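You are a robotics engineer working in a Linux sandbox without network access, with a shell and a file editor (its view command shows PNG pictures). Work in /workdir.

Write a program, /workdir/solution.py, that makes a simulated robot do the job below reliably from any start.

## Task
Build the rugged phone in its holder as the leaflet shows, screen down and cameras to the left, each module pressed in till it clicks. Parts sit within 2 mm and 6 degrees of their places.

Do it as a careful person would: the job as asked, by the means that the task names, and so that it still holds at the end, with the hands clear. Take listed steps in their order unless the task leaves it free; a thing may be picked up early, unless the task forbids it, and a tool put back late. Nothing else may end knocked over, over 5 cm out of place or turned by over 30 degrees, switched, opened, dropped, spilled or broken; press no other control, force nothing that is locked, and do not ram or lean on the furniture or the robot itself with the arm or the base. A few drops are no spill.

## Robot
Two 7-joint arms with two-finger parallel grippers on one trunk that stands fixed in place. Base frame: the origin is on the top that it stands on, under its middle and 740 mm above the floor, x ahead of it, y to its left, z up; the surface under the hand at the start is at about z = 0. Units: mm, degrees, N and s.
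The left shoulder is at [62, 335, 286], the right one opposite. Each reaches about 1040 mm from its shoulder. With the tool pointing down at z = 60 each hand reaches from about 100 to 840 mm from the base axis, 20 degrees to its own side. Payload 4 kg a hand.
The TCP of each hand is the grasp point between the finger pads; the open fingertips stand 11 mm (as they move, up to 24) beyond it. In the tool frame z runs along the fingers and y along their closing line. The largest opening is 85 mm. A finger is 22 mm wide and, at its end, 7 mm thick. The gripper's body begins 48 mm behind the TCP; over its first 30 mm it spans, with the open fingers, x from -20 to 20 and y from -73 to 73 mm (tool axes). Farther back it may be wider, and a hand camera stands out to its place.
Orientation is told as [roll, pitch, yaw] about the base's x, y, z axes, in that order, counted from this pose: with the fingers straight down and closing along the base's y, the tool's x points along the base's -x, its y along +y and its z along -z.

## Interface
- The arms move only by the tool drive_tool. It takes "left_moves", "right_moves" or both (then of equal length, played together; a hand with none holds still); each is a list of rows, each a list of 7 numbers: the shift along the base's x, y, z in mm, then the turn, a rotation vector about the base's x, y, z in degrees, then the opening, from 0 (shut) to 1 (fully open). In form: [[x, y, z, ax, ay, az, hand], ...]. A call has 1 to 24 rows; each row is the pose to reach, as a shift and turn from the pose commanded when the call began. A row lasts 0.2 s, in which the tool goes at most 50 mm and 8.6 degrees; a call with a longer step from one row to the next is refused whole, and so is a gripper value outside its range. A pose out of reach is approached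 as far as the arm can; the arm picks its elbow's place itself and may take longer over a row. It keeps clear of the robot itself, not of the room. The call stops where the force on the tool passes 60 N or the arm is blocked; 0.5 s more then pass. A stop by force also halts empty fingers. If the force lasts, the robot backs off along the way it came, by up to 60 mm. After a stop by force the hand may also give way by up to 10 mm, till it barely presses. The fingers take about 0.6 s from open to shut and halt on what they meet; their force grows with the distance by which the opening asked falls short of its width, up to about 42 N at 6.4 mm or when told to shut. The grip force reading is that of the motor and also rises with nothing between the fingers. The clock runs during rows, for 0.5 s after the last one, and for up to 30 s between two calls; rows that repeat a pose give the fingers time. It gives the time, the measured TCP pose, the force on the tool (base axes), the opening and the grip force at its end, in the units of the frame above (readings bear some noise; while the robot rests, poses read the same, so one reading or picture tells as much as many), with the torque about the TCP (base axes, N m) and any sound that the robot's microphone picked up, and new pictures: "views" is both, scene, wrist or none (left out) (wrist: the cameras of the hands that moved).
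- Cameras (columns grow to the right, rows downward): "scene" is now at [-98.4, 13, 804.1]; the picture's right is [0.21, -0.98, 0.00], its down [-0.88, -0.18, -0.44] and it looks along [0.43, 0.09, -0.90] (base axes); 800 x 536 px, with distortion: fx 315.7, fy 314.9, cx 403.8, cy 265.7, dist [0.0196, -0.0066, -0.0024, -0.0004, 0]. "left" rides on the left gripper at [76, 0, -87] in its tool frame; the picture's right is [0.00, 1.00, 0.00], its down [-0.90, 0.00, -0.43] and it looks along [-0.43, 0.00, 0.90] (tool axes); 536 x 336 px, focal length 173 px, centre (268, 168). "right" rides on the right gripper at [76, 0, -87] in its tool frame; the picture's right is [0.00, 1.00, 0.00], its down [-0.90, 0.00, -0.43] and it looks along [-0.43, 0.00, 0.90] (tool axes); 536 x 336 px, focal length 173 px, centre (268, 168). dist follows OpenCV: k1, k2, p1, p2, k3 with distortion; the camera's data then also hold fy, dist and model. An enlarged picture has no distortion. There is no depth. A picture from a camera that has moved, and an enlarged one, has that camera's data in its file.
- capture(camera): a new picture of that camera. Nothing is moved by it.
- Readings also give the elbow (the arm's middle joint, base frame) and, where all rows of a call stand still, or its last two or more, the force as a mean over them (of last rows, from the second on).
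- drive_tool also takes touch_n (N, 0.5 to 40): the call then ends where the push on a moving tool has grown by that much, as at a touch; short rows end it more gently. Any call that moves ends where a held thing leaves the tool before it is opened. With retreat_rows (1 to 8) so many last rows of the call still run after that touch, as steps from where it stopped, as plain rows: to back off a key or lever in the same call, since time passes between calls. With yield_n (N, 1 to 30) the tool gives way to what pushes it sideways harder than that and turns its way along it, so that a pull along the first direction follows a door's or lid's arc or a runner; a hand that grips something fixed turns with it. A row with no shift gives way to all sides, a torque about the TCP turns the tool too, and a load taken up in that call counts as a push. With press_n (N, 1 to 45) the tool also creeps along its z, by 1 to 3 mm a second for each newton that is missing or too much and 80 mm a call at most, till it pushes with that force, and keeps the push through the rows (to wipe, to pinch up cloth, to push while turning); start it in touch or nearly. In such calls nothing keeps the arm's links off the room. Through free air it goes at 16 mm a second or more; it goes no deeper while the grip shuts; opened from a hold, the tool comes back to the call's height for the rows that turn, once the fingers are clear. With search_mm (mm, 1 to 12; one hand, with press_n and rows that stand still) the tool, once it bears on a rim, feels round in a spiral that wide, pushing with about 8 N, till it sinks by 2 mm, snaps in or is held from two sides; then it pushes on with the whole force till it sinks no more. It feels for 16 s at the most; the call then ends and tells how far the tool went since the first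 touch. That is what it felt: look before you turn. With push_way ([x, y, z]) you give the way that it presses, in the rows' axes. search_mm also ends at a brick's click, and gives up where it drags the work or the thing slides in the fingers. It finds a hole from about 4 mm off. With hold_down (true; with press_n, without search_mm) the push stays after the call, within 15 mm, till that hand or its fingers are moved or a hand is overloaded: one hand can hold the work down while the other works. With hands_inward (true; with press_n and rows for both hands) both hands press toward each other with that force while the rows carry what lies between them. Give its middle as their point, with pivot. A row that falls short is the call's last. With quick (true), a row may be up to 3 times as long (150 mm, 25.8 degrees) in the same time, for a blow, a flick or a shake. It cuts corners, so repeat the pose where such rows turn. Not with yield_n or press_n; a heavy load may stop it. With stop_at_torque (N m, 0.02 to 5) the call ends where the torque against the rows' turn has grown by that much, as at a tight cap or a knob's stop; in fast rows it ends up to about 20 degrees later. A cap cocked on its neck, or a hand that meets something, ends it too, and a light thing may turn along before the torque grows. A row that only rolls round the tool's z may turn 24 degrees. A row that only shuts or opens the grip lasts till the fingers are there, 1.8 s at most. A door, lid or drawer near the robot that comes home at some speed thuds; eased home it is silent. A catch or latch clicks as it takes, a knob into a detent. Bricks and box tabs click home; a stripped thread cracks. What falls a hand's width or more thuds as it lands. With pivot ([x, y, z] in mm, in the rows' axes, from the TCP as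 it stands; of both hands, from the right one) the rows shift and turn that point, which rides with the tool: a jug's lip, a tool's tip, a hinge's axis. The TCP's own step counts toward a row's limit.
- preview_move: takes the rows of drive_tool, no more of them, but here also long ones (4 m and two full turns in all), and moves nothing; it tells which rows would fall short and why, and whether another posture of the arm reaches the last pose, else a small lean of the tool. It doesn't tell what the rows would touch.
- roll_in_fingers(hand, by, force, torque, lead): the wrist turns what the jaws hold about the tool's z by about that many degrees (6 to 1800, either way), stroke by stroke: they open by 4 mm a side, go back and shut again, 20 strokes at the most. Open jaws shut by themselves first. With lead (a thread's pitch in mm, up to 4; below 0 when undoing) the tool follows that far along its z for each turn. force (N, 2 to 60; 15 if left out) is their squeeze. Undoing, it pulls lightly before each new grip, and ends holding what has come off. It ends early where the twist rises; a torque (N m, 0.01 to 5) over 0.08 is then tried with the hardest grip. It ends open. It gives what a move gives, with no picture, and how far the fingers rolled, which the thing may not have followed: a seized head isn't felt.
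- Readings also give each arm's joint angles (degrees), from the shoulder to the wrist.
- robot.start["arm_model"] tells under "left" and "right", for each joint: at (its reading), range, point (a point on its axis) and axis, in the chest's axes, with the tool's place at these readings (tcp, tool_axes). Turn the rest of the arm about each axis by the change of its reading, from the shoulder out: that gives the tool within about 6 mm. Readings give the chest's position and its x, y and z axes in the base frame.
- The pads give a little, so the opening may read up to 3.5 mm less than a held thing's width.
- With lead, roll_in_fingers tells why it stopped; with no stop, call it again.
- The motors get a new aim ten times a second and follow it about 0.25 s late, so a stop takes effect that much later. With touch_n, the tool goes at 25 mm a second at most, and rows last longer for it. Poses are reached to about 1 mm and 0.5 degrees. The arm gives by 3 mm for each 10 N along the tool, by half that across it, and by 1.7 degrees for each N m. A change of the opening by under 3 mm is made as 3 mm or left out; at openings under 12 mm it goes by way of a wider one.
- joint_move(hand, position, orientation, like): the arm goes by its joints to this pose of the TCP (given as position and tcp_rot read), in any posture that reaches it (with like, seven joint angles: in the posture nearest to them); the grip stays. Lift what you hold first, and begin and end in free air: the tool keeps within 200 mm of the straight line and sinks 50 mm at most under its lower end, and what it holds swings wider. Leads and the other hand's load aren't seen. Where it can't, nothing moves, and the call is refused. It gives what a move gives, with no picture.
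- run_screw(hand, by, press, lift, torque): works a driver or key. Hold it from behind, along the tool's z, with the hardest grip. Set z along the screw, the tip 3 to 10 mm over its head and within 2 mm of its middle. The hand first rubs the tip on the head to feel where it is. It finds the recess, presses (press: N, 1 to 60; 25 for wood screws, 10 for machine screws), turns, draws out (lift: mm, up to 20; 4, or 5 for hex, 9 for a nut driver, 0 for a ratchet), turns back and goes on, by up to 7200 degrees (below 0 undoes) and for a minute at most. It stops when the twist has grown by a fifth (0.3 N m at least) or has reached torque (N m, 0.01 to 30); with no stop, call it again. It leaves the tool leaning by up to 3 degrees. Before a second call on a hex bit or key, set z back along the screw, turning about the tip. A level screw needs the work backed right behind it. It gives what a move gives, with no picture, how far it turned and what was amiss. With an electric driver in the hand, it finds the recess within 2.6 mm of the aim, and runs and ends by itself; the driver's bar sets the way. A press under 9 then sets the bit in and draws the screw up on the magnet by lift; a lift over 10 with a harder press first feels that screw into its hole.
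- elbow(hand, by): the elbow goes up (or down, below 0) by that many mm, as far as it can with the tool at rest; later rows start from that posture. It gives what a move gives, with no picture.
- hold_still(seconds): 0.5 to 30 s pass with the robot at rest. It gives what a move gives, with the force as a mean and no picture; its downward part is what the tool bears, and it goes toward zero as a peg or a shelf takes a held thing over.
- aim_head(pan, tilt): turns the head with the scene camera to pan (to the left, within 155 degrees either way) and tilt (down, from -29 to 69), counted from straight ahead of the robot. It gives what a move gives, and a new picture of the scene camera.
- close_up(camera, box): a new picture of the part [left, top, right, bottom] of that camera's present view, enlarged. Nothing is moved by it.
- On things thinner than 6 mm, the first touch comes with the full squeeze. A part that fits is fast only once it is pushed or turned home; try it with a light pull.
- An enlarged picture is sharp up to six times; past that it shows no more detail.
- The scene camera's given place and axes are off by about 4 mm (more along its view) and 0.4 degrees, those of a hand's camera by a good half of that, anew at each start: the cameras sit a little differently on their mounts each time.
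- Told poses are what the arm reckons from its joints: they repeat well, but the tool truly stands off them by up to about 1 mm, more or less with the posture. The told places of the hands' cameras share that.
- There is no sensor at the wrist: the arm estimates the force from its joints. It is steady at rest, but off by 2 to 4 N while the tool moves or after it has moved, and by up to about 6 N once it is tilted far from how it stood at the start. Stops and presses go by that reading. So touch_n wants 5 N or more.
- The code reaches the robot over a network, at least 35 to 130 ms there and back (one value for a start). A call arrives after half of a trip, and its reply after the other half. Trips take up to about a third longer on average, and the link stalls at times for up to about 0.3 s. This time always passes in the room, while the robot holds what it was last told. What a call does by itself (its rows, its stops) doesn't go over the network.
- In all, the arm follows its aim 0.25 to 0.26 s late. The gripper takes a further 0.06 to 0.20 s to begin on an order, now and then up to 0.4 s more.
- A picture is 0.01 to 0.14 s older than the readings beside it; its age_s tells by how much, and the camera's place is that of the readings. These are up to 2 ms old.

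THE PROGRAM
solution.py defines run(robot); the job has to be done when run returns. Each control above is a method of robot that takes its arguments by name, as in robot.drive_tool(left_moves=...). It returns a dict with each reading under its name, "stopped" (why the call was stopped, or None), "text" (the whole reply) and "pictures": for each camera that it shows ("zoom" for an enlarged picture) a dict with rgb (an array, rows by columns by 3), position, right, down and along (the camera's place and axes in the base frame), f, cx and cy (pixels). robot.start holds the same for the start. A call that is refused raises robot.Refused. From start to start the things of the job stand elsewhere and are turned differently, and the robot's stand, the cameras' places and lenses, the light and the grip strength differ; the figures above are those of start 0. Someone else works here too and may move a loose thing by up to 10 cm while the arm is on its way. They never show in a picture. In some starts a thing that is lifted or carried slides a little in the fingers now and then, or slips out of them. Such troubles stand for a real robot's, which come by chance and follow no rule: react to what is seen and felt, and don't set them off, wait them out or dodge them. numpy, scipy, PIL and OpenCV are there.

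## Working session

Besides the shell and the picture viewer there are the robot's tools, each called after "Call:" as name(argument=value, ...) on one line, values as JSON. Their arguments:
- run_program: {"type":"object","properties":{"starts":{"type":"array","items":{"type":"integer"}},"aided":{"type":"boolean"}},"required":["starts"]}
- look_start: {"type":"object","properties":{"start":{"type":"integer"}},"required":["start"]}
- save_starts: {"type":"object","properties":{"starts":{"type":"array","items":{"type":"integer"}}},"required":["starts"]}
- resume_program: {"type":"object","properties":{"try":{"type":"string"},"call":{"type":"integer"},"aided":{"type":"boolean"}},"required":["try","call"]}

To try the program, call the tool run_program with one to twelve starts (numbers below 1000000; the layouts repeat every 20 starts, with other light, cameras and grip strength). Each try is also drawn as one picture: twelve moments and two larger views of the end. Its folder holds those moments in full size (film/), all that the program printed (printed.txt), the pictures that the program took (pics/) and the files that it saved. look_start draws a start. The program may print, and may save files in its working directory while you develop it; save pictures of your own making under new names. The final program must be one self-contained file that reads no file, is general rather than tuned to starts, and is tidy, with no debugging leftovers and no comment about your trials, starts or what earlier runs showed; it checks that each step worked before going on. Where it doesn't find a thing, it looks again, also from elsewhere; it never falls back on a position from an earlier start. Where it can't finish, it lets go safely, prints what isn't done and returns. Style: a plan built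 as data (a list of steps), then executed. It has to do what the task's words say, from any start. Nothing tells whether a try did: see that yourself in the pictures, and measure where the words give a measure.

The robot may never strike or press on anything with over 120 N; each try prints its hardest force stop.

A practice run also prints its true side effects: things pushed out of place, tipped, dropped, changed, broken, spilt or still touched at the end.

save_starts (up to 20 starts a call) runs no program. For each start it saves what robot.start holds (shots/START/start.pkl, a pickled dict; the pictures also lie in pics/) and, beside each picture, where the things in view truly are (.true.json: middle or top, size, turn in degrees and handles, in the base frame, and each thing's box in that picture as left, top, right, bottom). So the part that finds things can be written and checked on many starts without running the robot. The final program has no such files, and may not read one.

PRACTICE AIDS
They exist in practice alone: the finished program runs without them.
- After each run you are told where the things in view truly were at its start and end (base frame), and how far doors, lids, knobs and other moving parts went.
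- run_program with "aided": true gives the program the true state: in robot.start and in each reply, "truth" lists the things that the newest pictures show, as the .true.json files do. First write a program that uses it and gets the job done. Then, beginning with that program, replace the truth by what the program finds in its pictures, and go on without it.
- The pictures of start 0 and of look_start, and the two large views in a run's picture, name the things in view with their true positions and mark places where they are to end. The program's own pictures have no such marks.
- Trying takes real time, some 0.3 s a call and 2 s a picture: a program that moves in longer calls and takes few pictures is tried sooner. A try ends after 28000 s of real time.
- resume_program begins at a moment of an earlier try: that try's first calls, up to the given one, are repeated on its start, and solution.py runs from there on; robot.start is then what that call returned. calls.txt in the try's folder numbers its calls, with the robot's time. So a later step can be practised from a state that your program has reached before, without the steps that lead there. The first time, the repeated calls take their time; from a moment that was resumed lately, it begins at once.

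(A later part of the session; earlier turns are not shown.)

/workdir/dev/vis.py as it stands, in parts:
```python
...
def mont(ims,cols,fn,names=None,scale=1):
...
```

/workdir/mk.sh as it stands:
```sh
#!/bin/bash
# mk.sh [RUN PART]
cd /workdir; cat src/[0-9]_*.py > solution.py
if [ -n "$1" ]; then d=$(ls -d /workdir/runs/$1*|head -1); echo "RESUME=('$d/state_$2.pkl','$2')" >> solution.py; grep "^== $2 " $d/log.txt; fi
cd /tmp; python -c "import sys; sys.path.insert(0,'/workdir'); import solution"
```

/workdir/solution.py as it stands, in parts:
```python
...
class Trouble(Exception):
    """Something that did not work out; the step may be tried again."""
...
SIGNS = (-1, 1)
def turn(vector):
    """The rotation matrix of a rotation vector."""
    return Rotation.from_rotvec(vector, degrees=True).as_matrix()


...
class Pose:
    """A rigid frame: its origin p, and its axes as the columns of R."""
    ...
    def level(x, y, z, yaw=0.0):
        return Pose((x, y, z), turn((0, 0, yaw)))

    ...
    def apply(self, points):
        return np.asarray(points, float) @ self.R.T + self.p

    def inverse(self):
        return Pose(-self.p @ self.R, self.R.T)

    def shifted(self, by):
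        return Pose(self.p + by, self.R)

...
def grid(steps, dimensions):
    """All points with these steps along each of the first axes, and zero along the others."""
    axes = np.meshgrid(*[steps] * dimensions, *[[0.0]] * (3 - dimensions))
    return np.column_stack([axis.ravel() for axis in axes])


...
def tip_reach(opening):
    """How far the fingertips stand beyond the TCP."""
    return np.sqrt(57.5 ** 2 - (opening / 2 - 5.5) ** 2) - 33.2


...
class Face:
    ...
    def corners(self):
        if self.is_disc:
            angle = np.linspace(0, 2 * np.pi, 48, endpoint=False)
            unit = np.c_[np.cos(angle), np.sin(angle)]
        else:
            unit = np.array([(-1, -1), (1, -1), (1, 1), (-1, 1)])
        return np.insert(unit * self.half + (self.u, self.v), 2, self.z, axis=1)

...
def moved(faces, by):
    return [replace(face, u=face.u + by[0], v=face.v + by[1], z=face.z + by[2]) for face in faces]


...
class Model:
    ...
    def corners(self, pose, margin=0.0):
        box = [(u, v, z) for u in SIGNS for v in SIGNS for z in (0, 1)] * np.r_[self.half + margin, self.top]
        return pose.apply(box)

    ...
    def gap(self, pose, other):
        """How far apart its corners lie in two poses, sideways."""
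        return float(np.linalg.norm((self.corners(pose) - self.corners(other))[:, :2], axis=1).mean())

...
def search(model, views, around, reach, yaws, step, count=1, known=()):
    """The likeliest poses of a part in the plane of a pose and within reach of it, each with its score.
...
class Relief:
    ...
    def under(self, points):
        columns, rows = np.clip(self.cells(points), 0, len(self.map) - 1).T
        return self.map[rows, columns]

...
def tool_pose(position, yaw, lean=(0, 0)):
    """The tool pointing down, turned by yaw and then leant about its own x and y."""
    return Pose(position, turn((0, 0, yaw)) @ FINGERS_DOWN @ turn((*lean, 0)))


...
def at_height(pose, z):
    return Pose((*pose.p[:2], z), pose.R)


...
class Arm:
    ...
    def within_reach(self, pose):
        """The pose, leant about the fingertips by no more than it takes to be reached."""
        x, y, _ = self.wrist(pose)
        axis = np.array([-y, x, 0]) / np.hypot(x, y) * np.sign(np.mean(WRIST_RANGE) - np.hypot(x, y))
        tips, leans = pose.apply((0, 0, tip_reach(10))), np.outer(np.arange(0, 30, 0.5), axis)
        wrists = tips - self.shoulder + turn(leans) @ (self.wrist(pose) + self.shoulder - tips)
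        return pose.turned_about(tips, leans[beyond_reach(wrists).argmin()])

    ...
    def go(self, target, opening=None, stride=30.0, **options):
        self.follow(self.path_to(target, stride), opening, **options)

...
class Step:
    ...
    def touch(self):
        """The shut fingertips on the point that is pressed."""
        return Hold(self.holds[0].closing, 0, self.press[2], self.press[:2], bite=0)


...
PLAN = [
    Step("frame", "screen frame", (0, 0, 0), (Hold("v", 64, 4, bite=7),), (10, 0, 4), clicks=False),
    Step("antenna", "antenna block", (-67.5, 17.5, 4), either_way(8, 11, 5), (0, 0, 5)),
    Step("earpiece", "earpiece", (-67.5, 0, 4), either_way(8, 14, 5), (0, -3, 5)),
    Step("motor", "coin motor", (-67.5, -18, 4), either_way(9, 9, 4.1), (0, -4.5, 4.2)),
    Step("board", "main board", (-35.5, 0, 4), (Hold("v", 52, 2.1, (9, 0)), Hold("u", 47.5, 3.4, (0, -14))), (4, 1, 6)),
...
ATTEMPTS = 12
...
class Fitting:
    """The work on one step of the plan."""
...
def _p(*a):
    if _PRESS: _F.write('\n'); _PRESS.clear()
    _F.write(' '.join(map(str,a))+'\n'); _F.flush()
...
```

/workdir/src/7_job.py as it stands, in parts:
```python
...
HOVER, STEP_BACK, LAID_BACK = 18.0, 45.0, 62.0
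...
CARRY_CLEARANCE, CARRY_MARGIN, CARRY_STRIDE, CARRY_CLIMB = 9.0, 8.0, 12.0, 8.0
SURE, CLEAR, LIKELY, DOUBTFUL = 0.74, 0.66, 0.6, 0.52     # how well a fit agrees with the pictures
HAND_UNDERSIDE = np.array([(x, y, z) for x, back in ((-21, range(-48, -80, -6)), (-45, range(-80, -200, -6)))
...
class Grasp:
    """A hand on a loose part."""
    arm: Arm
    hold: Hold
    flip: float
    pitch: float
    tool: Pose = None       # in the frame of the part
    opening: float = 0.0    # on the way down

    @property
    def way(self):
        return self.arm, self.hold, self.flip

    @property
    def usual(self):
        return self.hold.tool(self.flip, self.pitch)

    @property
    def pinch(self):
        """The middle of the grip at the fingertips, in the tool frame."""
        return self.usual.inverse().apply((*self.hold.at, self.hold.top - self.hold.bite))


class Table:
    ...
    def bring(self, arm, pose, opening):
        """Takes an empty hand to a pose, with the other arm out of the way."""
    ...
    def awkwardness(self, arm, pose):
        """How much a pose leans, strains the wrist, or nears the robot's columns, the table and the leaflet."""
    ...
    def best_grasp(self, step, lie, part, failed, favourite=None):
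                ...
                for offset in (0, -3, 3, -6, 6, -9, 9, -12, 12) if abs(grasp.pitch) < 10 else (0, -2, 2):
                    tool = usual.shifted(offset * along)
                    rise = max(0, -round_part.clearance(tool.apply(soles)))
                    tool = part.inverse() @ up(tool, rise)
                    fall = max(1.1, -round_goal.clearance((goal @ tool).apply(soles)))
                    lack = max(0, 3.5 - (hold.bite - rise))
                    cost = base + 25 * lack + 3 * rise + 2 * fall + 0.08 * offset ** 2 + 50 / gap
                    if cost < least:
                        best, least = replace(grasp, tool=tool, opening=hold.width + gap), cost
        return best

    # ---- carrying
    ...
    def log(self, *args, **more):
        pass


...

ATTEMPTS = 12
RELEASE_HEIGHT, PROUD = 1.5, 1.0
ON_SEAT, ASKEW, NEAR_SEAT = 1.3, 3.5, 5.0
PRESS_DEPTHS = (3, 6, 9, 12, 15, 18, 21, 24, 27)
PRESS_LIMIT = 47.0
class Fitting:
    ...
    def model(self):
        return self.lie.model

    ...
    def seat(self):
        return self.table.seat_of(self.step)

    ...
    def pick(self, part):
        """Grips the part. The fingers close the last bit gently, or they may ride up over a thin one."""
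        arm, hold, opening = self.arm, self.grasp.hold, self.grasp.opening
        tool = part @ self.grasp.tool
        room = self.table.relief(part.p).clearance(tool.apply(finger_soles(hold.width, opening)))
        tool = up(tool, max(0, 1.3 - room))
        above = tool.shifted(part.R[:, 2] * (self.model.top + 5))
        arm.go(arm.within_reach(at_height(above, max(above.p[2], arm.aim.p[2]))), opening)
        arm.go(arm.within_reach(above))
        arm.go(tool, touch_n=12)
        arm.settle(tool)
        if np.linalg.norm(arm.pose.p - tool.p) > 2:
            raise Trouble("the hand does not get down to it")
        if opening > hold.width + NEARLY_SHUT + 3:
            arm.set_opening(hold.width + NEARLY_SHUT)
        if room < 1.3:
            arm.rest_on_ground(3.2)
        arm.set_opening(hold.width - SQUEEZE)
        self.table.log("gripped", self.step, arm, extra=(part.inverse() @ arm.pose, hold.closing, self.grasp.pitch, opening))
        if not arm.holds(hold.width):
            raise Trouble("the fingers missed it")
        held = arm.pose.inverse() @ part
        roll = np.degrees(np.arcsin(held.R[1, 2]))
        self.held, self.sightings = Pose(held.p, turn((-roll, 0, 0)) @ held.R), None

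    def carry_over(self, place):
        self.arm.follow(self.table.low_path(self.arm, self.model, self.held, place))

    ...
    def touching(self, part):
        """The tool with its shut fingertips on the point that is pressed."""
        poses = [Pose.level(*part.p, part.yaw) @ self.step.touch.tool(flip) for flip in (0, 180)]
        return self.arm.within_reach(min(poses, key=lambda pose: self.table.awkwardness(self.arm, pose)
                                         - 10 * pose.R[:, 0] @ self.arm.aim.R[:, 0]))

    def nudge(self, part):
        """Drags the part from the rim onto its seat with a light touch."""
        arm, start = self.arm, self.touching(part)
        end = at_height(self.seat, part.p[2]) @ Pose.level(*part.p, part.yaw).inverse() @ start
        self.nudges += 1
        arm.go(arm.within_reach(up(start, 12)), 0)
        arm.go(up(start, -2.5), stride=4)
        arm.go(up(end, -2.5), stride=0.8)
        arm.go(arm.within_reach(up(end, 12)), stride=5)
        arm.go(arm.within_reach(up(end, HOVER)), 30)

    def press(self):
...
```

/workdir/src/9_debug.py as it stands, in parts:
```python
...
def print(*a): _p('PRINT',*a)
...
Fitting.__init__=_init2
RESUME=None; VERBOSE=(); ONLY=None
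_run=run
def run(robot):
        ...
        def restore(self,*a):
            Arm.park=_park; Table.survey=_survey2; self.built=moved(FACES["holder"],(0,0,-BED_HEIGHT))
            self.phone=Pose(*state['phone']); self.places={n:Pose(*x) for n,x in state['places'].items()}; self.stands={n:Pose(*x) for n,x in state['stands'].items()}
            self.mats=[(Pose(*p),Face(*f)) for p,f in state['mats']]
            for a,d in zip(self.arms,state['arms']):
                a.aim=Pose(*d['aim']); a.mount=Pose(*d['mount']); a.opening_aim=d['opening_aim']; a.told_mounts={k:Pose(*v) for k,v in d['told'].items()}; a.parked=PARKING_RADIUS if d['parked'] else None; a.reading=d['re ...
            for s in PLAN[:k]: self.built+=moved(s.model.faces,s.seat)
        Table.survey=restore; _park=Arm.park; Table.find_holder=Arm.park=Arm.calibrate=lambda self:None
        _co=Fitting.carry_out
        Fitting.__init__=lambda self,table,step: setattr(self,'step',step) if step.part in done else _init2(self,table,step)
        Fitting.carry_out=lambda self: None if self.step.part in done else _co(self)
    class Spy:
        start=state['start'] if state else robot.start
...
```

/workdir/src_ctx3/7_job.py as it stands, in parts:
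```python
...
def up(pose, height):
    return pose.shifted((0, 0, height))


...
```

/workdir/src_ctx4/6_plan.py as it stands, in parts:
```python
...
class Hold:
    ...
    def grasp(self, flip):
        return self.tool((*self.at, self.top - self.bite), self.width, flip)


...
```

```bash
cd /workdir && cp -r src src_ctx7 && python - <<'E'
p='src/7_job.py'; s=open(p).read()
def rep(a,b):
    global s
    assert s.count(a)==1,(s.count(a),a); s=s.replace(a,b)
rep('''    opening: float = 0.0    # on the way down
''','''    opening: float = 0.0    # on the way down
    bite: float = 0.0       # how far down its sides the fingertips can get
''')
rep('''                        best, least = replace(grasp, tool=tool, opening=hold.width + gap), cost
        return best
''','''                        best, least = replace(grasp, tool=tool, opening=hold.width + gap, bite=hold.bite - rise), cost
        return best

    def way_out(self, model, part):
        """The bearing along which a part that is hemmed in comes into the open soonest."""
        relief = self.relief(part.p, model.radius + 80, 1.0)
        room = part.apply(grid(np.linspace(-1, 1, 21), 2) * np.r_[model.half + 12, 0])

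        def crowding(bearing):
            shifts = np.linspace(0, DRAG_LENGTH, 6)[:, None] * turn((0, 0, bearing))[:, 0]
            return sum(np.maximum(relief.under(room + shift) - part.p[2], 0).mean() for shift in shifts)

        return min(range(0, 360, 15), key=crowding)
''')
rep('''SURE, CLEAR, LIKELY''','''LEAST_BITE, DRAG_LENGTH = 1.5, 24.0
SURE, CLEAR, LIKELY''')
rep('''        arm, hold, opening = self.arm, self.grasp.hold, self.grasp.opening
        tool = part @ self.grasp.tool
''','''        arm, hold, opening = self.arm, self.grasp.hold, self.grasp.opening
        hemmed_in = self.grasp.bite < LEAST_BITE and self.model.gap(part, self.seat) > NEAR_SEAT
        if hemmed_in or len(self.failed) % 3 == 2:
            self.draw_clear(part)
            raise Trouble("it had to be drawn into the open")
        tool = part @ self.grasp.tool
''')
rep('''    def carry_over(self, place):
''','''    def drag(self, start, end):
        """Takes the part along under a light touch of the shut fingertips."""
        arm = self.arm
        arm.go(arm.within_reach(up(start, 12)), 0)
        arm.go(up(start, -2.5), stride=4)
        arm.go(up(end, -2.5), stride=0.8)
        arm.go(arm.within_reach(up(end, 12)), stride=5)
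        arm.go(arm.within_reach(up(end, HOVER)), 30)

    def draw_clear(self, part):
        """Drags the part away from what hems it in, by the half of its top that is further from that."""
        arm, bearing = self.arm, self.table.way_out(self.model, part)
        way, top = turn((0, 0, bearing))[:, 0], part.apply((0, 0, self.model.top))
        start = min((tool_pose(top + 4.5 * way + (0, 0, tip_reach(0)), bearing + 90 * side) for side in SIGNS),
                    key=lambda pose: self.table.awkwardness(arm, pose))
        start = arm.within_reach(start)
        self.table.bring(arm, up(start, 30), 0)
        self.table.log("drag", self.step, arm, extra=(bearing, self.grasp.bite, start))
        self.drag(start, start.shifted(DRAG_LENGTH * way))
        self.guess = part.shifted(0.7 * DRAG_LENGTH * way)

    def carry_over(self, place):
''')
rep('''        """Drags the part from the rim onto its seat with a light touch."""
        arm, start = self.arm, self.touching(part)
        end = at_height(self.seat, part.p[2]) @ Pose.level(*part.p, part.yaw).inverse() @ start
        self.nudges += 1
        arm.go(arm.within_reach(up(start, 12)), 0)
        arm.go(up(start, -2.5), stride=4)
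        arm.go(up(end, -2.5), stride=0.8)
        arm.go(arm.within_reach(up(end, 12)), stride=5)
        arm.go(arm.within_reach(up(end, HOVER)), 30)
''','''        """Drags the part from the rim onto its seat."""
        start = self.touching(part)
        self.nudges += 1
        self.drag(start, at_height(self.seat, part.p[2]) @ Pose.level(*part.p, part.yaw).inverse() @ start)
''')
open(p,'w').write(s)
E
./mk.sh 031_start11 motor; echo "ONLY='motor'" >> solution.py; grep -n "" runs/031_start11/calls.txt | sed -n '205,240p' | cut -c1-110
```

```text
== motor call 208 real 363
205:205 333.3 s drive_tool
206:206 334.2 s drive_tool
207:207 335.2 s drive_tool
208:208 337.1 s drive_tool
209:209 338.4 s drive_tool
210:210 339.8 s drive_tool
211:211 339.8 s close_up
212:212 340.9 s drive_tool
213:213 341.0 s close_up
214:214 342.2 s drive_tool
215:215 344.4 s joint_move
216:216 346.3 s drive_tool
217:217 347.6 s drive_tool
218:218 347.6 s close_up
219:219 348.8 s drive_tool
220:220 348.9 s close_up
221:221 350.0 s drive_tool
222:222 350.9 s drive_tool
223:223 352.1 s drive_tool
224:224 354.0 s drive_tool
225:225 355.9 s drive_tool
226:226 357.5 s drive_tool
227:227 358.8 s drive_tool
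228:228 361.2 s drive_tool
229:229 362.9 s drive_tool
230:230 364.0 s drive_tool
231:231 365.5 s drive_tool
232:232 366.9 s drive_tool
233:233 368.4 s drive_tool
234:234 377.1 s joint_move
235:235 378.2 s drive_tool
236:236 379.6 s drive_tool
237:237 379.6 s close_up
238:238 380.8 s drive_tool
239:239 380.8 s close_up
240:240 382.1 s drive_tool
```

```bash
cd /workdir && python - <<'E'
p='src/9_debug.py'; s=open(p).read()
s=s.replace("""            for s in PLAN[:k]: self.built+=moved(s.model.faces,s.seat)
""","""            for s in PLAN[:k]: self.built+=moved(s.model.faces,s.seat)
            if GUESS:
                self.places[RESUME[1]]=Pose.level(*GUESS)
                for a in self.arms:
                    a.reading=robot.start; a.aim=a.pose; a.opening_aim=a.opening; a.parked=None
""").replace("RESUME=None;","RESUME=None; GUESS=None;")
open(p,'w').write(s)
E
./mk.sh 031_start11 motor; echo "ONLY='motor'; GUESS=(199,213,0,-90)" >> solution.py
```

```text
== motor call 208 real 363
```

Call:
resume_program(try="031_start11", call=232)

```text
start 11: the program ran to its end; ended at 598 s after 149 calls; force stops 0; side effects: none; picture: runs/032_start11/film.png
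truly, at the start (base frame, mm): screen frame middle [231.0, -71.0, 16.0], turned -102.0 degrees; vibration coin motor middle [216.0, 249.0, 15.0], turned -62.0 degrees; earpiece middle [240.0, 326.0, 16.0], turned -65.0 degrees; antenna block middle [320.0, 316.0, 16.0], turned -64.0 degrees; main board middle [286.0, -242.0, 16.0], turned -74.0 degrees; charge board middle [292.0, 359.0, 16.0], turned -53.0 degrees; loudspeaker middle [272.0, 161.0, 16.0], turned -56.0 degrees; copper shield middle [348.0, 272.0, 15.0], turned -59.0 degrees; card module middle [244.0, 205.0, 15.0], turned -52.0 degrees; large camera middle [268.0, 282.0, 17.0], turned -58.0 degrees; medium camera middle [188.0, 292.0, 16.0], turned -65.0 degrees; phone cell middle [205.0, -263.0, 17.0], turned -76.0 degrees; charging coil middle [220.0, -338.0, 14.0], turned -73.0 degrees; red power link middle [299.0, 233.0, 17.0], turned -58.0 degrees; orange bridge ribbon middle [305.0, -344.0, 17.0], turned -77.0 degrees; green back cover middle [469.0, -34.0, 7.0], turned -91.0 degrees
truly, at the end (base frame, mm): screen frame middle [373.0, -20.0, 23.0], turned -90.0 degrees; vibration coin motor middle [355.0, 48.0, 26.0], turned -53.0 degrees; earpiece middle [373.0, 48.0, 27.0], turned -90.0 degrees; antenna block middle [390.0, 48.0, 27.0], turned -90.0 degrees; main board middle [286.0, -242.0, 16.0], turned -74.0 degrees; charge board middle [292.0, 360.0, 16.0], turned -53.0 degrees; loudspeaker middle [272.0, 161.0, 16.0], turned -56.0 degrees; copper shield middle [348.0, 272.0, 15.0], turned -59.0 degrees; card module middle [244.0, 205.0, 15.0], turned -52.0 degrees; large camera middle [268.0, 282.0, 17.0], turned -58.0 degrees; medium camera middle [188.0, 293.0, 16.0], turned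 -65.0 degrees; phone cell middle [205.0, -263.0, 17.0], turned -76.0 degrees; charging coil middle [220.0, -338.0, 14.0], turned -73.0 degrees; red power link middle [299.0, 233.0, 17.0], turned -58.0 degrees; orange bridge ribbon middle [305.0, -344.0, 17.0], turned -77.0 degrees; green back cover middle [469.0, -34.0, 7.0], turned -91.0 degrees
```

```bash
cd /workdir && cut -c1-170 runs/032*/log.txt | head -40
```

```text
== motor call 208 real 217
375 motor phone r (373.5 -19.7 20.49 y-89.9 t0.1) s=0.93  
381 motor first r (199.4 212.6 0.00 y-95.0 t0.0) s=0.94  
382 motor second r (199.4 212.6 0.31 y-95.0 t1.4) s=0.96 0 
390 motor drag r  210 0.58 [195.62 210.30 28.29 | t0.0] w0.0 g37 F[2 0 1]
PRINT coin motor: it had to be drawn into the open
416 motor phone r (373.1 -19.5 20.23 y-89.9 t0.1) s=0.93  
422 motor first r (199.4 212.2 -0.00 y-95.0 t0.0) s=0.92  
424 motor second r (199.4 212.1 1.22 y-95.0 t0.2) s=0.93 0 
435 motor drag r  210 0.73 [194.79 209.92 28.29 | t0.0] w0.0 g39 F[0 0 2]
PRINT coin motor: it had to be drawn into the open
458 motor phone r (373.4 -19.5 20.70 y-89.9 t0.2) s=0.93  
463 motor first r (198.1 215.4 13.00 y-90.0 t0.0) s=0.80  
465 motor second r (199.6 213.6 0.95 y-90.1 t1.3) s=0.83 0 
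474 motor drag r  210 -0.90 [195.65 210.82 28.29 | t0.0] w0.0 g40 F[ 1 -1  0]
PRINT coin motor: it had to be drawn into the open
500 motor phone r (373.5 -19.3 20.94 y-90.0 t0.5) s=0.93  
506 motor first r (199.4 213.2 -0.00 y-100.1 t0.0) s=0.72  
508 motor second r (200.4 213.1 2.07 y-100.1 t0.7) s=0.95 0 
519 motor drag r  210 1.17 [196.49 210.83 30.35 | t0.0] w0.0 g37 F[1 0 2]
PRINT coin motor: it had to be drawn into the open
544 motor phone r (373.5 -19.6 20.35 y-90.0 t0.3) s=0.93  
550 motor first r (184.0 202.9 2.07 y-100.1 t0.0) s=0.89  
552 motor second r (184.4 203.0 0.87 y-100.0 t0.9) s=0.88 0 
568 motor gripped r  [-0.44 -0.40 24.60 | t0.1] u 0 19 w8.9 g34 F[ 1 -1  2]
574 motor in hand r (356.4 48.4 38.16 y-90.2 t1.5) s=0.95 [-0.42 0.17 0.01 | 1.2 0.4 0.0] 
582 motor down r  [-0.10 -0.06 0.19 | -0.1 -0.3 0.2] 2.19 w8.9 g34 F[1 0 1]
582 motor in hand r (355.9 48.0 25.95 y-90.2 t0.7) s=1.00 [0.01 0.03 0.00 | 0.4 -0.3 -0.0] 
584 motor seated r (355.7 48.3 25.00 y-90.0 t1.5) s=0.98 [-0.38 0.16 1.00 | 1.5 0.2 0.0] 
motor press [-0.3 0.5] -0.2:6snap 0.0:12 
PRINT Stopped at the main board: enough. Not fitted: main board, loudspeaker, charge board, card module, copper shield, small camera, medium camera, large camera, cell, b
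END real 363
```

```bash
cd /workdir && ./mk.sh 031_start11 motor; cat >> solution.py <<'E'
ONLY='motor'; GUESS=(199,213,0,-90); VERBOSE=('drag',); ATTEMPTS=1
def _drag(self,start,end):
    arm=self.arm; part=self.guess; way=(end.p-start.p)/24
    def look(tag):
        arm.go(arm.within_reach(up(start,16)),30)
        v=arm.look(self.model.corners(part,20)); cv2.imwrite(f'd_{tag}.png',v.rgb[...,::-1])
        s,p=search(self.model,[v],part,20,(0,),0.45)[0]; _p('AT',tag,s,p.p-part.p); return p
    p=part
    for k,(depth,off) in enumerate(((2.5,0),(0.8,0),(0.8,-2),(2.5,-2),(4,-2))):
        s=start.shifted(p.p-part.p+off*way)
        arm.go(up(s,12),0); arm.go(up(s,-depth),stride=4)
        v=arm.look(self.model.corners(p,20)); cv2.imwrite(f'e_{k}.png',v.rgb[...,::-1])
        arm.go(up(s,-depth).shifted(4*way),stride=0.8)
        v=arm.look(self.model.corners(p,20)); cv2.imwrite(f'f_{k}.png',v.rgb[...,::-1])
        arm.go(up(s,12).shifted(4*way),stride=5)
        p=look(k)
_drag.__name__='drag'; _drag.__code__=_drag.__code__.replace(co_name='drag')
Fitting.drag=_drag
E
```

```text
== motor call 208 real 363
```

Call:
resume_program(try="031_start11", call=232)

```text
start 11: the program ran to its end; ended at 432 s after 63 calls; force stops 0; side effects: none; picture: runs/033_start11/film.png
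truly, at the start (base frame, mm): screen frame middle [231.0, -71.0, 16.0], turned -102.0 degrees; vibration coin motor middle [216.0, 249.0, 15.0], turned -62.0 degrees; earpiece middle [240.0, 326.0, 16.0], turned -65.0 degrees; antenna block middle [320.0, 316.0, 16.0], turned -64.0 degrees; main board middle [286.0, -242.0, 16.0], turned -74.0 degrees; charge board middle [292.0, 359.0, 16.0], turned -53.0 degrees; loudspeaker middle [272.0, 161.0, 16.0], turned -56.0 degrees; copper shield middle [348.0, 272.0, 15.0], turned -59.0 degrees; card module middle [244.0, 205.0, 15.0], turned -52.0 degrees; large camera middle [268.0, 282.0, 17.0], turned -58.0 degrees; medium camera middle [188.0, 292.0, 16.0], turned -65.0 degrees; phone cell middle [205.0, -263.0, 17.0], turned -76.0 degrees; charging coil middle [220.0, -338.0, 14.0], turned -73.0 degrees; red power link middle [299.0, 233.0, 17.0], turned -58.0 degrees; orange bridge ribbon middle [305.0, -344.0, 17.0], turned -77.0 degrees; green back cover middle [469.0, -34.0, 7.0], turned -91.0 degrees
truly, at the end (base frame, mm): screen frame middle [373.0, -20.0, 23.0], turned -90.0 degrees; vibration coin motor middle [193.0, 207.0, 2.0], turned -57.0 degrees; earpiece middle [373.0, 48.0, 27.0], turned -90.0 degrees; main board middle [286.0, -242.0, 16.0], turned -74.0 degrees; charge board middle [292.0, 360.0, 16.0], turned -53.0 degrees; loudspeaker middle [272.0, 161.0, 16.0], turned -56.0 degrees; copper shield middle [348.0, 272.0, 15.0], turned -59.0 degrees; card module middle [244.0, 205.0, 15.0], turned -52.0 degrees; large camera middle [268.0, 282.0, 17.0], turned -58.0 degrees; medium camera middle [188.0, 293.0, 16.0], turned -65.0 degrees; phone cell middle [205.0, -263.0, 17.0], turned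 -76.0 degrees; charging coil middle [220.0, -338.0, 14.0], turned -73.0 degrees; red power link middle [299.0, 233.0, 17.0], turned -58.0 degrees; orange bridge ribbon middle [305.0, -344.0, 17.0], turned -77.0 degrees; green back cover middle [469.0, -34.0, 7.0], turned -91.0 degrees; camera window middle [249.0, -394.0, 15.0], turned -71.0 degrees
```

```bash
cd /workdir && cut -c1-170 runs/033*/log.txt | sed "s/\['drag', 'go', //" | head -50; cd dev; python - <<'E'
from lib import *
d=glob.glob('/workdir/runs/033*')[0]
ims=[cv2.resize(cv2.imread(f'{d}/{a}_{k}.png')[...,::-1],(400,250)) for k in (0,1,3) for a in 'efd']
mont(ims,3,'../pics/a.png',['']*9)
E
```

```text
== motor call 208 real 0
375 motor phone r (373.4 -19.6 20.65 y-89.9 t0.2) s=0.93  
381 motor first r (199.4 212.6 0.00 y-95.0 t0.0) s=0.94  
382 motor second r (199.5 212.5 0.10 y-95.0 t1.6) s=0.97 0 
390 motor drag r  210 0.58 [195.58 210.25 28.29 | t0.0] w0.0 g37 F[ 1 -1  1]
   V 228 ['go', 'follow'] [  0.   0. -18.   0.] [195.6 210.6  40.4] w 0.0 g 37.8 F [-0.3, -0.8, 0.9]
   V 229 ['go', 'follow'] [  0.    0.  -14.5   0. ] [195.6 210.2  28.1] w 0.0 g 37.5 F [-0.4, -1.4, 5.5]
   V 231 ['go', 'follow'] [-3.46 -2.    0.    0.  ] [193.3 209.3  28. ] w 0.0 g 36.6 F [1.7, 0.3, 4.2]
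   V 233 ['go', 'follow'] [ 0.   0.  14.5  0. ] [191.8 208.5  40.9] w 0.0 g 37.3 F [1.0, -0.9, -0.8]
   V 234 ['go', 'follow'] [3.46 2.   4.   0.35] [195.1 210.1  44.5] w 30.0 g 0.1 F [0.6, -0.6, 0.1]
AT 0 0.8722666501998901 [-1.01 -1.27  0.  ]
   V 236 ['go', 'follow'] [-1.01 -1.27 -4.    0.  ] [194.4 209.2  40.4] w 0.0 g 40.5 F [1.3, -0.4, 0.6]
   V 237 ['go', 'follow'] [  0.    0.  -12.8   0. ] [194.4 209.1  28.3] w 0.0 g 39.8 F [0.9, -0.2, 2.5]
   V 239 ['go', 'follow'] [-3.46 -2.    0.    0.  ] [191.7 207.2  28.2] w 0.0 g 40.2 F [1.8, 0.6, 3.3]
   V 241 ['go', 'follow'] [ 0.   0.  12.8  0. ] [191.  207.   40.5] w 0.0 g 39.9 F [0.7, -0.7, -1.3]
   V 242 ['go', 'follow'] [4.48 3.27 4.   0.35] [196.  210.6  44. ] w 30.0 g 0.1 F [-0.4, -1.1, -0.9]
AT 1 0.8634130358695984 [-2.44 -2.05  0.  ]
   V 244 ['go', 'follow'] [-0.71 -1.05 -4.    0.  ] [194.6 208.9  39.9] w 0.0 g 40.2 F [0.3, -0.2, 0.4]
   V 245 ['go', 'follow'] [  0.    0.  -12.8   0. ] [194.7 209.8  28. ] w 0.0 g 39.7 F [1.1, -1.3, 3.7]
   V 247 ['go', 'follow'] [-3.46 -2.    0.    0.  ] [191.7 207.9  28.3] w 0.0 g 39.9 F [2.1, 0.1, 3.2]
   V 249 ['go', 'follow'] [ 0.   0.  12.8  0. ] [190.9 206.9  40.1] w 0.0 g 40.6 F [1.7, -0.7, -0.4]
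   V 250 ['go', 'follow'] [4.17 3.05 4.   0.35] [195.6 210.2  44. ] w 30.0 g 0.1 F [2.1, -1.2, 0.6]
AT 2 0.8362985849380493 [-4.43 -4.13  0.  ]
   V 252 ['go', 'follow'] [-2.69 -3.13 -4.    0.  ] [192.9 206.6  40.3] w 0.0 g 39.7 F [2.7, -0.7, 1.1]
   V 253 ['go', 'follow'] [  0.    0.  -14.5   0. ] [193.  207.2  28.2] w 0.0 g 40.5 F [1.1, -2.2, 6.5]
   V 255 ['go', 'follow'] [-3.46 -2.    0.    0.  ] [190.2 205.9  28.2] w 0.0 g 39.8 F [2.7, -0.9, 4.8]
   V 257 ['go', 'follow'] [ 0.   0.  14.5  0. ] [189.4 205.2  40.4] w 0.0 g 39.7 F [1.2, 0.2, 0.3]
   V 258 ['go', 'follow'] [6.16 5.13 4.   0.35] [195.5 209.8  44.4] w 30.0 g 0.0 F [1.0, -0.6, 0.6]
AT 3 0.8690097332000732 [-4.91 -4.54  0.  ]
   V 260 ['go', 'follow'] [-3.18 -3.54 -4.    0.  ] [192.  206.8  40.3] w 0.0 g 40.0 F [1.2, -1.1, 1.7]
   V 261 ['go', 'follow'] [  0.   0. -16.   0.] [192.3 206.9  28. ] w 0.0 g 40.2 F [-0.7, -3.5, 10.1]
   V 263 ['go', 'follow'] [-3.46 -2.    0.    0.  ] [190.7 206.3  27.8] w 0.0 g 39.7 F [2.1, -0.2, 8.2]
   V 265 ['go', 'follow'] [ 0.  0. 16.  0.] [188.8 204.6  40.3] w 0.0 g 39.9 F [1.0, -0.1, 1.1]
   V 266 ['go', 'follow'] [6.65 5.54 4.   0.35] [195.4 209.5  44.4] w 30.0 g 0.0 F [0.1, -0.7, 0.6]
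AT 4 0.8449381589889526 [-6.45 -6.66  0.  ]
PRINT coin motor: it had to be drawn into the open
PRINT Stopped at the coin motor: it could not be fitted. Not fitted: coin motor, main board, loudspeaker, charge board, card module, copper shield, small camera, medium c
END real 50
```

View /workdir/pics/a.png

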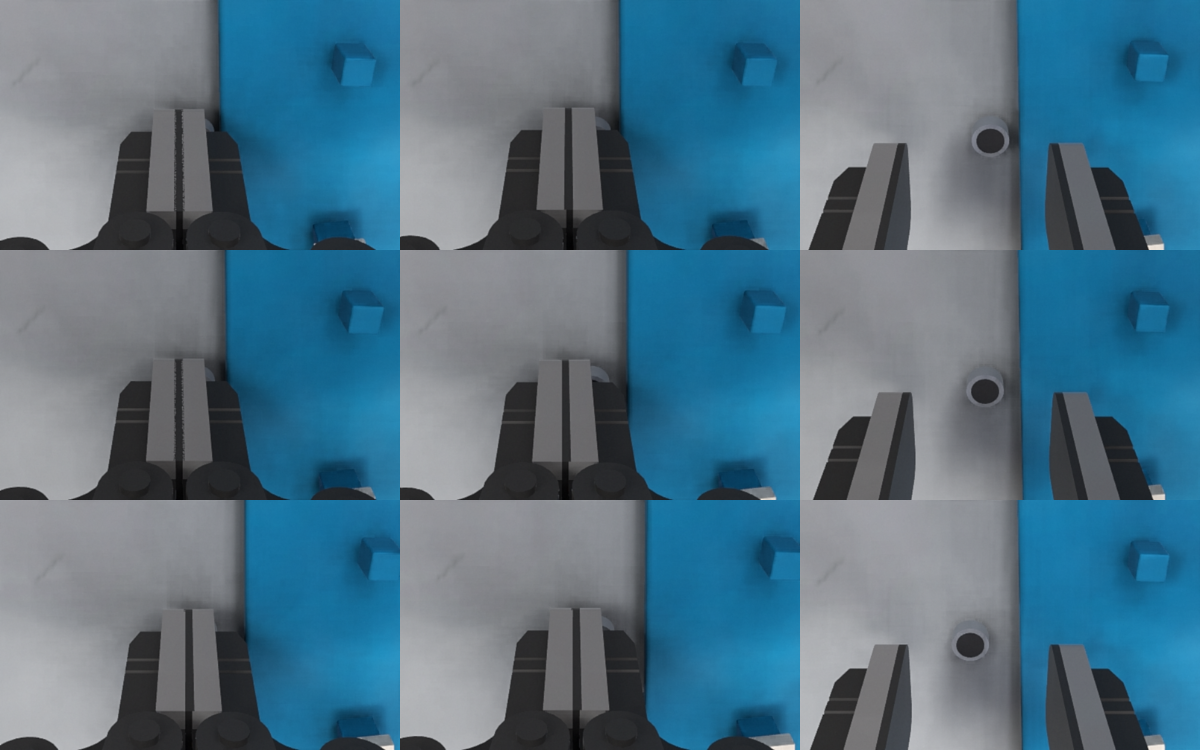

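```bash
cd /workdir && python - <<'E'
import glob,re
for d in sorted(glob.glob('runs/0[123]*')):
    try: L=open(d+'/log.txt').read().split('\n')
    except: continue
    for a,b in zip(L,L[1:]):
        if ' seated ' in a and ' seated ' in b:
            print(d[5:],a.split()[1],a[a.index('['):],'->',b[b.index('['):])
E
```

```text
017_start0 charge [0.84 3.26 1.00 | -0.6 -0.4 -3.6]  -> [0.09 1.19 1.00 | -0.7 1.8 -2.5] 
017_start0 charge [0.09 1.19 1.00 | -0.7 1.8 -2.5]  -> [0.11 1.32 1.00 | -0.7 1.5 -2.7] 
017_start0 charge [-0.34 2.67 1.00 | -0.3 0.6 -1.2]  -> [-0.28 1.99 1.00 | 0.4 -1.8 -2.0] 
017_start0 charge [-2.82 0.91 1.00 | 1.6 0.3 0.7]  -> [0.47 -0.64 1.00 | 0.6 -0.2 0.7] 
022_start0 card [0.27 -0.79 1.00 | -0.0 -0.2 4.3]  -> [0.24 -0.54 1.00 | 0.1 -0.5 0.2] 
022_start9 earpiece [0.31 -0.44 1.00 | -0.1 0.3 -4.1]  -> [-0.43 -0.68 1.00 | 0.1 -0.2 -0.7] 
023_start24 large [-0.36 -0.30 1.00 | -1.1 1.1 7.9]  -> [0.18 -0.62 1.00 | -1.4 0.9 1.0] 
023_start25 antenna [-0.21 0.10 1.00 | 0.1 -0.1 6.5]  -> [-0.07 0.26 1.00 | -0.2 -0.2 0.6] 
023_start26 grip [2.60 -0.09 1.00 | 0.2 -0.5 -0.4]  -> [-0.64 -0.03 1.00 | -0.4 -0.5 0.2] 
023_start31 motor [1.35 -0.36 1.00 | -1.3 -0.1 -0.0]  -> [0.69 -0.21 1.00 | -1.4 0.0 0.0] 
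023_start31 window [0.11 -1.47 1.00 | -0.2 0.1 -0.2]  -> [0.29 -0.55 1.00 | -0.4 0.1 -0.3] 
023_start32 large [-0.27 -0.03 1.00 | -0.5 0.9 9.1]  -> [-0.02 -0.76 1.00 | -0.5 -0.0 -0.0] 
023_start37 large [0.57 -0.30 1.00 | 0.4 0.3 3.7]  -> [0.36 -0.37 1.00 | -0.4 0.6 -0.4] 
031_start13 grip [0.31 -2.13 1.00 | -0.2 0.1 0.1]  -> [0.42 0.12 1.00 | 0.0 -0.4 -0.1] 
031_start6 small [0.29 0.30 1.00 | 0.6 0.1 -3.8]  -> [0.24 0.10 1.00 | 0.4 0.3 -3.6] 
031_start6 small [0.24 0.10 1.00 | 0.4 0.3 -3.6]  -> [-0.18 0.05 1.00 | 0.4 0.3 -0.3] 
```

```bash
cd /workdir && python - <<'E'
p='src/7_job.py'; s=open(p).read()
def rep(a,b):
    global s
    assert s.count(a)==1,(s.count(a),a); s=s.replace(a,b)
i=s.index('    def drag(self, start, end):'); j=s.index('    def carry_over(self, place):')
s=s[:i]+'''    def stroke(self, start, end, depth):
        """Takes the part along under a light touch of the shut fingertips."""
        arm = self.arm
        arm.go(arm.within_reach(up(start, 12)), 0)
        arm.go(up(start, -depth), stride=4)
        arm.go(up(end, -depth), stride=0.8)
        arm.go(arm.within_reach(up(end, 12)), stride=5)

    def draw_clear(self, part):
        """Strokes the part away from what hems it in. On the table it follows only about half of each stroke."""
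        arm, bearing = self.arm, self.table.way_out(self.model, part)
        way, top = turn((0, 0, bearing))[:, 0], part.apply((0, 0, self.model.top))
        tools = [tool_pose(top + (0, 0, tip_reach(0)), bearing + 90 * side) for side in SIGNS]
        tool = arm.within_reach(min(tools, key=lambda pose: self.table.awkwardness(arm, pose)))
        self.table.bring(arm, up(tool, 30), 0)
        self.table.log("drag", self.step, arm, extra=(bearing, self.grasp.bite, tool))
        for start, end in STROKES:
            self.stroke(tool.shifted(start * way), tool.shifted(end * way), 1.5)
        self.guess = part.shifted(0.5 * STROKES[-1][1] * way)

'''+s[j:]
rep('''        start = self.touching(part)
        self.nudges += 1
        self.drag(start, at_height(self.seat, part.p[2]) @ Pose.level(*part.p, part.yaw).inverse() @ start)
''','''        arm, start = self.arm, self.touching(part)
        end = at_height(self.seat, part.p[2]) @ Pose.level(*part.p, part.yaw).inverse() @ start
        self.nudges += 1
        self.stroke(start, end, 2.5)
        arm.go(arm.within_reach(up(end, HOVER)), 30)
''')
rep('''LEAST_BITE, DRAG_LENGTH = 1.5, 24.0
''','')
rep('np.linspace(0, DRAG_LENGTH, 6)','np.arange(0, 25, 5)')
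rep('''ATTEMPTS = 12
''','''ATTEMPTS = 12
LEAST_BITE = 1.5
STROKES = ((4.5, 10), (4.5, 11), (6, 13), (8, 16), (11, 20))     # of the fingers' middle, from the part's middle
''')
open(p,'w').write(s)
E
./mk.sh 031_start11 motor; echo "ONLY='motor'; GUESS=(199,213,0,-90)" >> solution.py; grep -n "reader gripped\|^DROP reader" runs/031_start6/log.txt | head -3 | cut -c1-60; awk '$2>2925 && $2<2946' runs/031_start6/calls.txt | tr '\n' ';'
```

```text
== motor call 208 real 363
376:2898 reader gripped l  [4.08 0.38 26.60 | t29.9] v -30 2
377:DROP reader 7 10 [355.89 145.46 42.44 | t87.8] phone uv 
383:2969 reader gripped l  [15.37 0.21 25.80 | t7.8] v 8 18 
1634 2925.3 s drive_tool;1635 2925.4 s close_up;1636 2925.4 s close_up;1637 2925.5 s close_up;1638 2925.6 s close_up;1639 2933.4 s joint_move;1640 2941.1 s joint_move;1641 2942.2 s drive_tool;1642 2943.6 s drive_tool;1643 2943.7 s close_up;1644 2944.8 s drive_tool;1645 2944.9 s close_up;
```

Call:
resume_program(try="031_start11", call=232)

```text
start 11: the program ran to its end; ended at 478 s after 80 calls; force stops 0; side effects: none; picture: runs/034_start11/film.png
truly, at the start (base frame, mm): screen frame middle [231.0, -71.0, 16.0], turned -102.0 degrees; vibration coin motor middle [216.0, 249.0, 15.0], turned -62.0 degrees; earpiece middle [240.0, 326.0, 16.0], turned -65.0 degrees; antenna block middle [320.0, 316.0, 16.0], turned -64.0 degrees; main board middle [286.0, -242.0, 16.0], turned -74.0 degrees; charge board middle [292.0, 359.0, 16.0], turned -53.0 degrees; loudspeaker middle [272.0, 161.0, 16.0], turned -56.0 degrees; copper shield middle [348.0, 272.0, 15.0], turned -59.0 degrees; card module middle [244.0, 205.0, 15.0], turned -52.0 degrees; large camera middle [268.0, 282.0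, 17.0], turned -58.0 degrees; medium camera middle [188.0, 292.0, 16.0], turned -65.0 degrees; phone cell middle [205.0, -263.0, 17.0], turned -76.0 degrees; charging coil middle [220.0, -338.0, 14.0], turned -73.0 degrees; red power link middle [299.0, 233.0, 17.0], turned -58.0 degrees; orange bridge ribbon middle [305.0, -344.0, 17.0], turned -77.0 degrees; green back cover middle [469.0, -34.0, 7.0], turned -91.0 degrees
truly, at the end (base frame, mm): screen frame middle [373.0, -20.0, 23.0], turned -90.0 degrees; vibration coin motor middle [355.0, 48.0, 26.0], turned -54.0 degrees; earpiece middle [373.0, 48.0, 27.0], turned -90.0 degrees; main board middle [286.0, -242.0, 16.0], turned -74.0 degrees; charge board middle [292.0, 360.0, 16.0], turned -53.0 degrees; loudspeaker middle [272.0, 161.0, 16.0], turned -56.0 degrees; copper shield middle [348.0, 272.0, 15.0], turned -59.0 degrees; card module middle [244.0, 205.0, 15.0], turned -52.0 degrees; large camera middle [268.0, 282.0, 17.0], turned -58.0 degrees; medium camera middle [188.0, 293.0, 16.0], turned -65.0 degrees; phone cell middle [205.0, -263.0, 17.0], turned -76.0 degrees; charging coil middle [220.0, -338.0, 14.0], turned -73.0 degrees; red power link middle [299.0, 233.0, 17.0], turned -58.0 degrees; orange bridge ribbon middle [305.0, -344.0, 17.0], turned -77.0 degrees; green back cover middle [469.0, -34.0, 7.0], turned -91.0 degrees; camera window middle [249.0, -394.0, 15.0], turned -71.0 degrees
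```

```bash
cd /workdir && cut -c1-130 runs/034*/log.txt | head -30
```

```text
== motor call 208 real 0
375 motor phone r (373.5 -19.8 20.47 y-89.9 t0.2) s=0.93  
381 motor first r (199.4 212.6 0.00 y-95.0 t0.0) s=0.94  
382 motor second r (199.0 212.5 1.44 y-95.0 t0.6) s=0.97 0 
390 motor drag r  210 0.38 [200.05 212.42 28.29 | t0.0] w0.0 g38 F[ 2 -1  1]
PRINT coin motor: it had to be drawn into the open
435 motor phone r (373.4 -19.4 20.91 y-90.0 t0.4) s=0.95  
441 motor first r (181.5 200.7 -0.00 y-95.0 t0.0) s=0.93  
442 motor second r (181.4 200.6 0.12 y-95.0 t1.0) s=0.97 0 
452 motor gripped r  [-0.05 0.08 24.50 | t0.0] u 0 19 w8.9 g34 F[ 2 -1  2]
459 motor in hand r (355.9 48.1 37.90 y-90.3 t0.1) s=1.00 [-0.06 0.63 -0.00 | -0.0 0.2 0.0] 
464 motor down r  [-0.19 0.20 -0.43 | -0.0 -0.1 0.3] 2.56 w8.9 g34 F[1 0 1]
464 motor in hand r (355.1 48.1 27.04 y-90.3 t0.4) s=0.98 [0.03 -0.02 -0.00 | -0.3 -0.1 -0.0] 
467 motor seated r (353.9 48.0 25.00 y-90.0 t1.4) s=0.98 [-0.00 -1.13 1.00 | -1.4 0.2 -0.0] 
motor press [0.2 -0.1] -0.2:6snap 0.0:13 
PRINT Stopped at the main board: enough. Not fitted: main board, loudspeaker, charge board, card module, copper shield, small came
END real 82
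```

```bash
cd /workdir && W=330 python dev/ev.py 031 | grep -v "OK$" | cut -c1-420; echo; W=200 python dev/ev.py 031_start6 card | head -24
```

```text
## 031_start11 20 steps END real 3076
   frame : SLIP L0 z13 .86 grip press
   motor : SLIP ?n L0 z-0 .98 grip !the fingers missed it L0 z-0 .91 L0 z1 .90 grip !the fingers missed it L0 z0 .97 grip !the fingers missed it L0 z2 .84 grip !the fingers missed it L0 z1 .87 grip !the fingers missed it L0 z1 .97 grip !the fingers missed it L0 z1 .90 grip !the fingers missed it L0 z1 .98 grip !the fingers missed it L0 z1  ... rs STOP:it could not be fitted
## 031_start13 20 steps END real 4945
   reader : SLIP L0 z13 .98 grip DROP [-34  0 50] L2 z7 .44 ? L2 z7 t4 .48 ? L2 z8 t5 .48 ? L2 z9 t5 .28 ? L2 z8 t5 .49 ? survey ?n ?n REFUSED joint_move ! finish a move: out of reach L2 z31 .29 ? ?n L2 z35 t3 .54 ? L2 z-17 t14 .53 ? L2 z8 t4 .50 ? L2 z7 t6 .36 ? survey ?n ?n L1 z0 .45 ? ?n STOP:it is not to be seen
## 031_start2 20 steps END real 2195
## 031_start5 20 steps END real 3133
   link : DROP [ -4 -37 51] L4 z-3 .75 ?p L4 z9 t3 .52 ? L3 z11 .36 ? L4 z-10 t6 .50 ? L4 z32 .45 ? L5 z-4 t5 .33 ? survey REFUSED joint_move ! finish a move: out of reach REFUSED joint_move ! finish a move: out of reach ?n L2 z8 t3 .45 ? L4 z-5 .60 ? L4 z24 .37 ? L0 z12 t12 .52 ? L2 z26 t9 .50 ? L0 z4 t31 .37 ? survey ?n ?n ?n ?n STOP:it is not to be seen
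## 031_start6 20 steps END real 3234
   reader : SLIP L0 z13 .95 SLIP ?n L1 z5 .78 L1 z5 .85 L1 z5 .74 grip DROP [-166 -18  22] L0 z-0 .95 grip !the fingers missed it L0 z0 .95 L0 z0 .95 L0 z1 .98 grip !the fingers missed it L0 z0 .89 grip !the fingers missed it L0 z0 .93 grip !the fingers missed it L0 z0 .95 L0 z-0 .83 grip !the fingers missed it L0 z0 .84 L0 z0 .95 grip !the ... it STOP:it could not be fitted
## 031_start8 20 steps END real 3834
   frame : SLIP L0 z8 t12 .87 grip press
   shield : SLIP L1 z-5 t11 .57 ? L1 z-13 t5 .60 ?p L2 z45 t4 .44 ? L1 z-6 t11 .70 ?p L3 z24 t5 .46 ? L2 z10 t4 .56 ? survey L2 z-4 t4 .58 ? L3 z12 .53 ? L1 z46 t6 .31 ? L0 z5 t15 .53 ? L2 z-9 t3 .48 ? L3 z27 t4 .63 L2 z9 t3 .52 ? L3 z15 t4 .57 ? L3 z-7 t4 .49 ? L2 z19 .49 ? survey L2 z-10 t4 .53 ? ?n ?n STOP:it is not to be seen
   link : DROP [ -4 -61 41] L1 z-0 .75 L0 z3 t14 .38 ? L1 z-0 .74 L0 z-1 t43 .37 ? L3 z-3 .32 ? L0 z-1 t43 .39 ? L1 z-0 .74 L4 z-11 t5 .34 ? L1 z-0 t3 .76 L4 z-9 t4 .37 ? survey L1 z-0 .73 L5 z-6 t3 .26 ? L1 z-1 .69 L0 z-1 t44 .40 ? L1 z-0 .85 L5 z-14 .25 ? L1 z-1 .71 L0 z3 t14 .38 ? L1 z-0 .72 L4 z29 .28 ? L1 z-0 .80 L3 z-4 t8 .33 ? L1 z ... 34 ? STOP:it is not to be seen
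   reader : DROP [-44 -13 50] L1 z17 t13 .68 ?p L2 z20 .38 ? L2 z-0 .30 ? L2 z24 t9 .46 ? L2 z16 t9 .43 ? L2 z23 t4 .39 ? survey ?n L2 z13 .36 ? L2 z19 t9 .44 ? L2 z14 t4 .38 ? L2 z-13 .46 ? L2 z20 .36 ? L1 z-0 t4 .39 ? L2 z19 .36 ? L2 z-6 .61 ?p survey ?n ?n ?n ?n STOP:it is not to be seen

## 031_start6 20 steps END real 3234
card call 406 real 640
664 card phone r (373.1 -19.7 20.41 y-89.9 t0.3) s=0.83  
670 card first r (231.8 194.7 13.00 y-59.1 t0.0) s=0.92  
671 card second r (231.7 194.3 13.32 y-59.9 t0.6) s=0.93 0 
685 card gripped r  [0.01 -4.93 26.50 | t23.8] u -24 24 w14.1 g18 F[2 0 0]
STOPPED 687.2 drive_tool [fit, place, _carry2, follow, drive] stopped in row 7 (right hand): the held thing left the tool; the comma [array([200., 164.,  41.])]
PRINT card module: the right arm did not finish a move: stopped in row 7 (right hand): the held thing left the tool; the commanded pose is now the measured one
HITS 4 [(1, 217, 186, 2, 117, 0, 0.91), (2, 220, 188, 26, -154, 0, 0.68), (2, 214, 186, 26, 25, 0, 0.66), (3, 213, 185, 2, 26, 0, 0.65)]
722 card first r (217.5 186.4 2.00 y-62.9 t0.0) s=0.93  
724 card second r (217.0 186.2 4.42 y-64.7 t1.1) s=0.85 1 
744 card first l (213.6 184.6 5.00 y-64.7 t0.0) s=0.69  
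745 card second l (216.7 185.9 4.89 y-64.9 t0.0) s=0.72 1 
766 card gripped l  [0.56 5.00 26.50 | t29.9] u -30 23.90 w14.1 g18 F[-1  0 -1]
777 card turned l  [242.24 64.39 18.93 | t91.6] -30 [251.00 85.10 23.30 | t61.7] w14.1 g17 F[-2  2  3]
HITS 5 [(3, 238, 62, 2, 73, 0, 0.89), (3, 237, 62, 2, 74, 0, 0.89), (3, 237, 62, 2, 70, 0, 0.88), (3, 237, 62, 2, 74, 0, 0.86)]
807 card first r (237.4 62.9 2.00 y-106.9 t0.0) s=0.84  
809 card second r (237.3 62.4 0.42 y-108.6 t1.4) s=0.81 3 
809 card top r (236.7 60.3 5.95 y-18.6 t90.0) s=0.26  
825 card first l (237.5 62.6 -0.00 y71.4 t0.0) s=0.87  
826 card second l (237.5 62.8 -3.68 y71.7 t2.6) s=0.75 3 
PRINT card module: what lies there is part of something else
842 card first r (237.5 62.9 2.00 y-110.3 t0.0) s=0.88  
844 card second r (237.3 62.3 0.20 y-107.9 t1.3) s=0.89 3 
```

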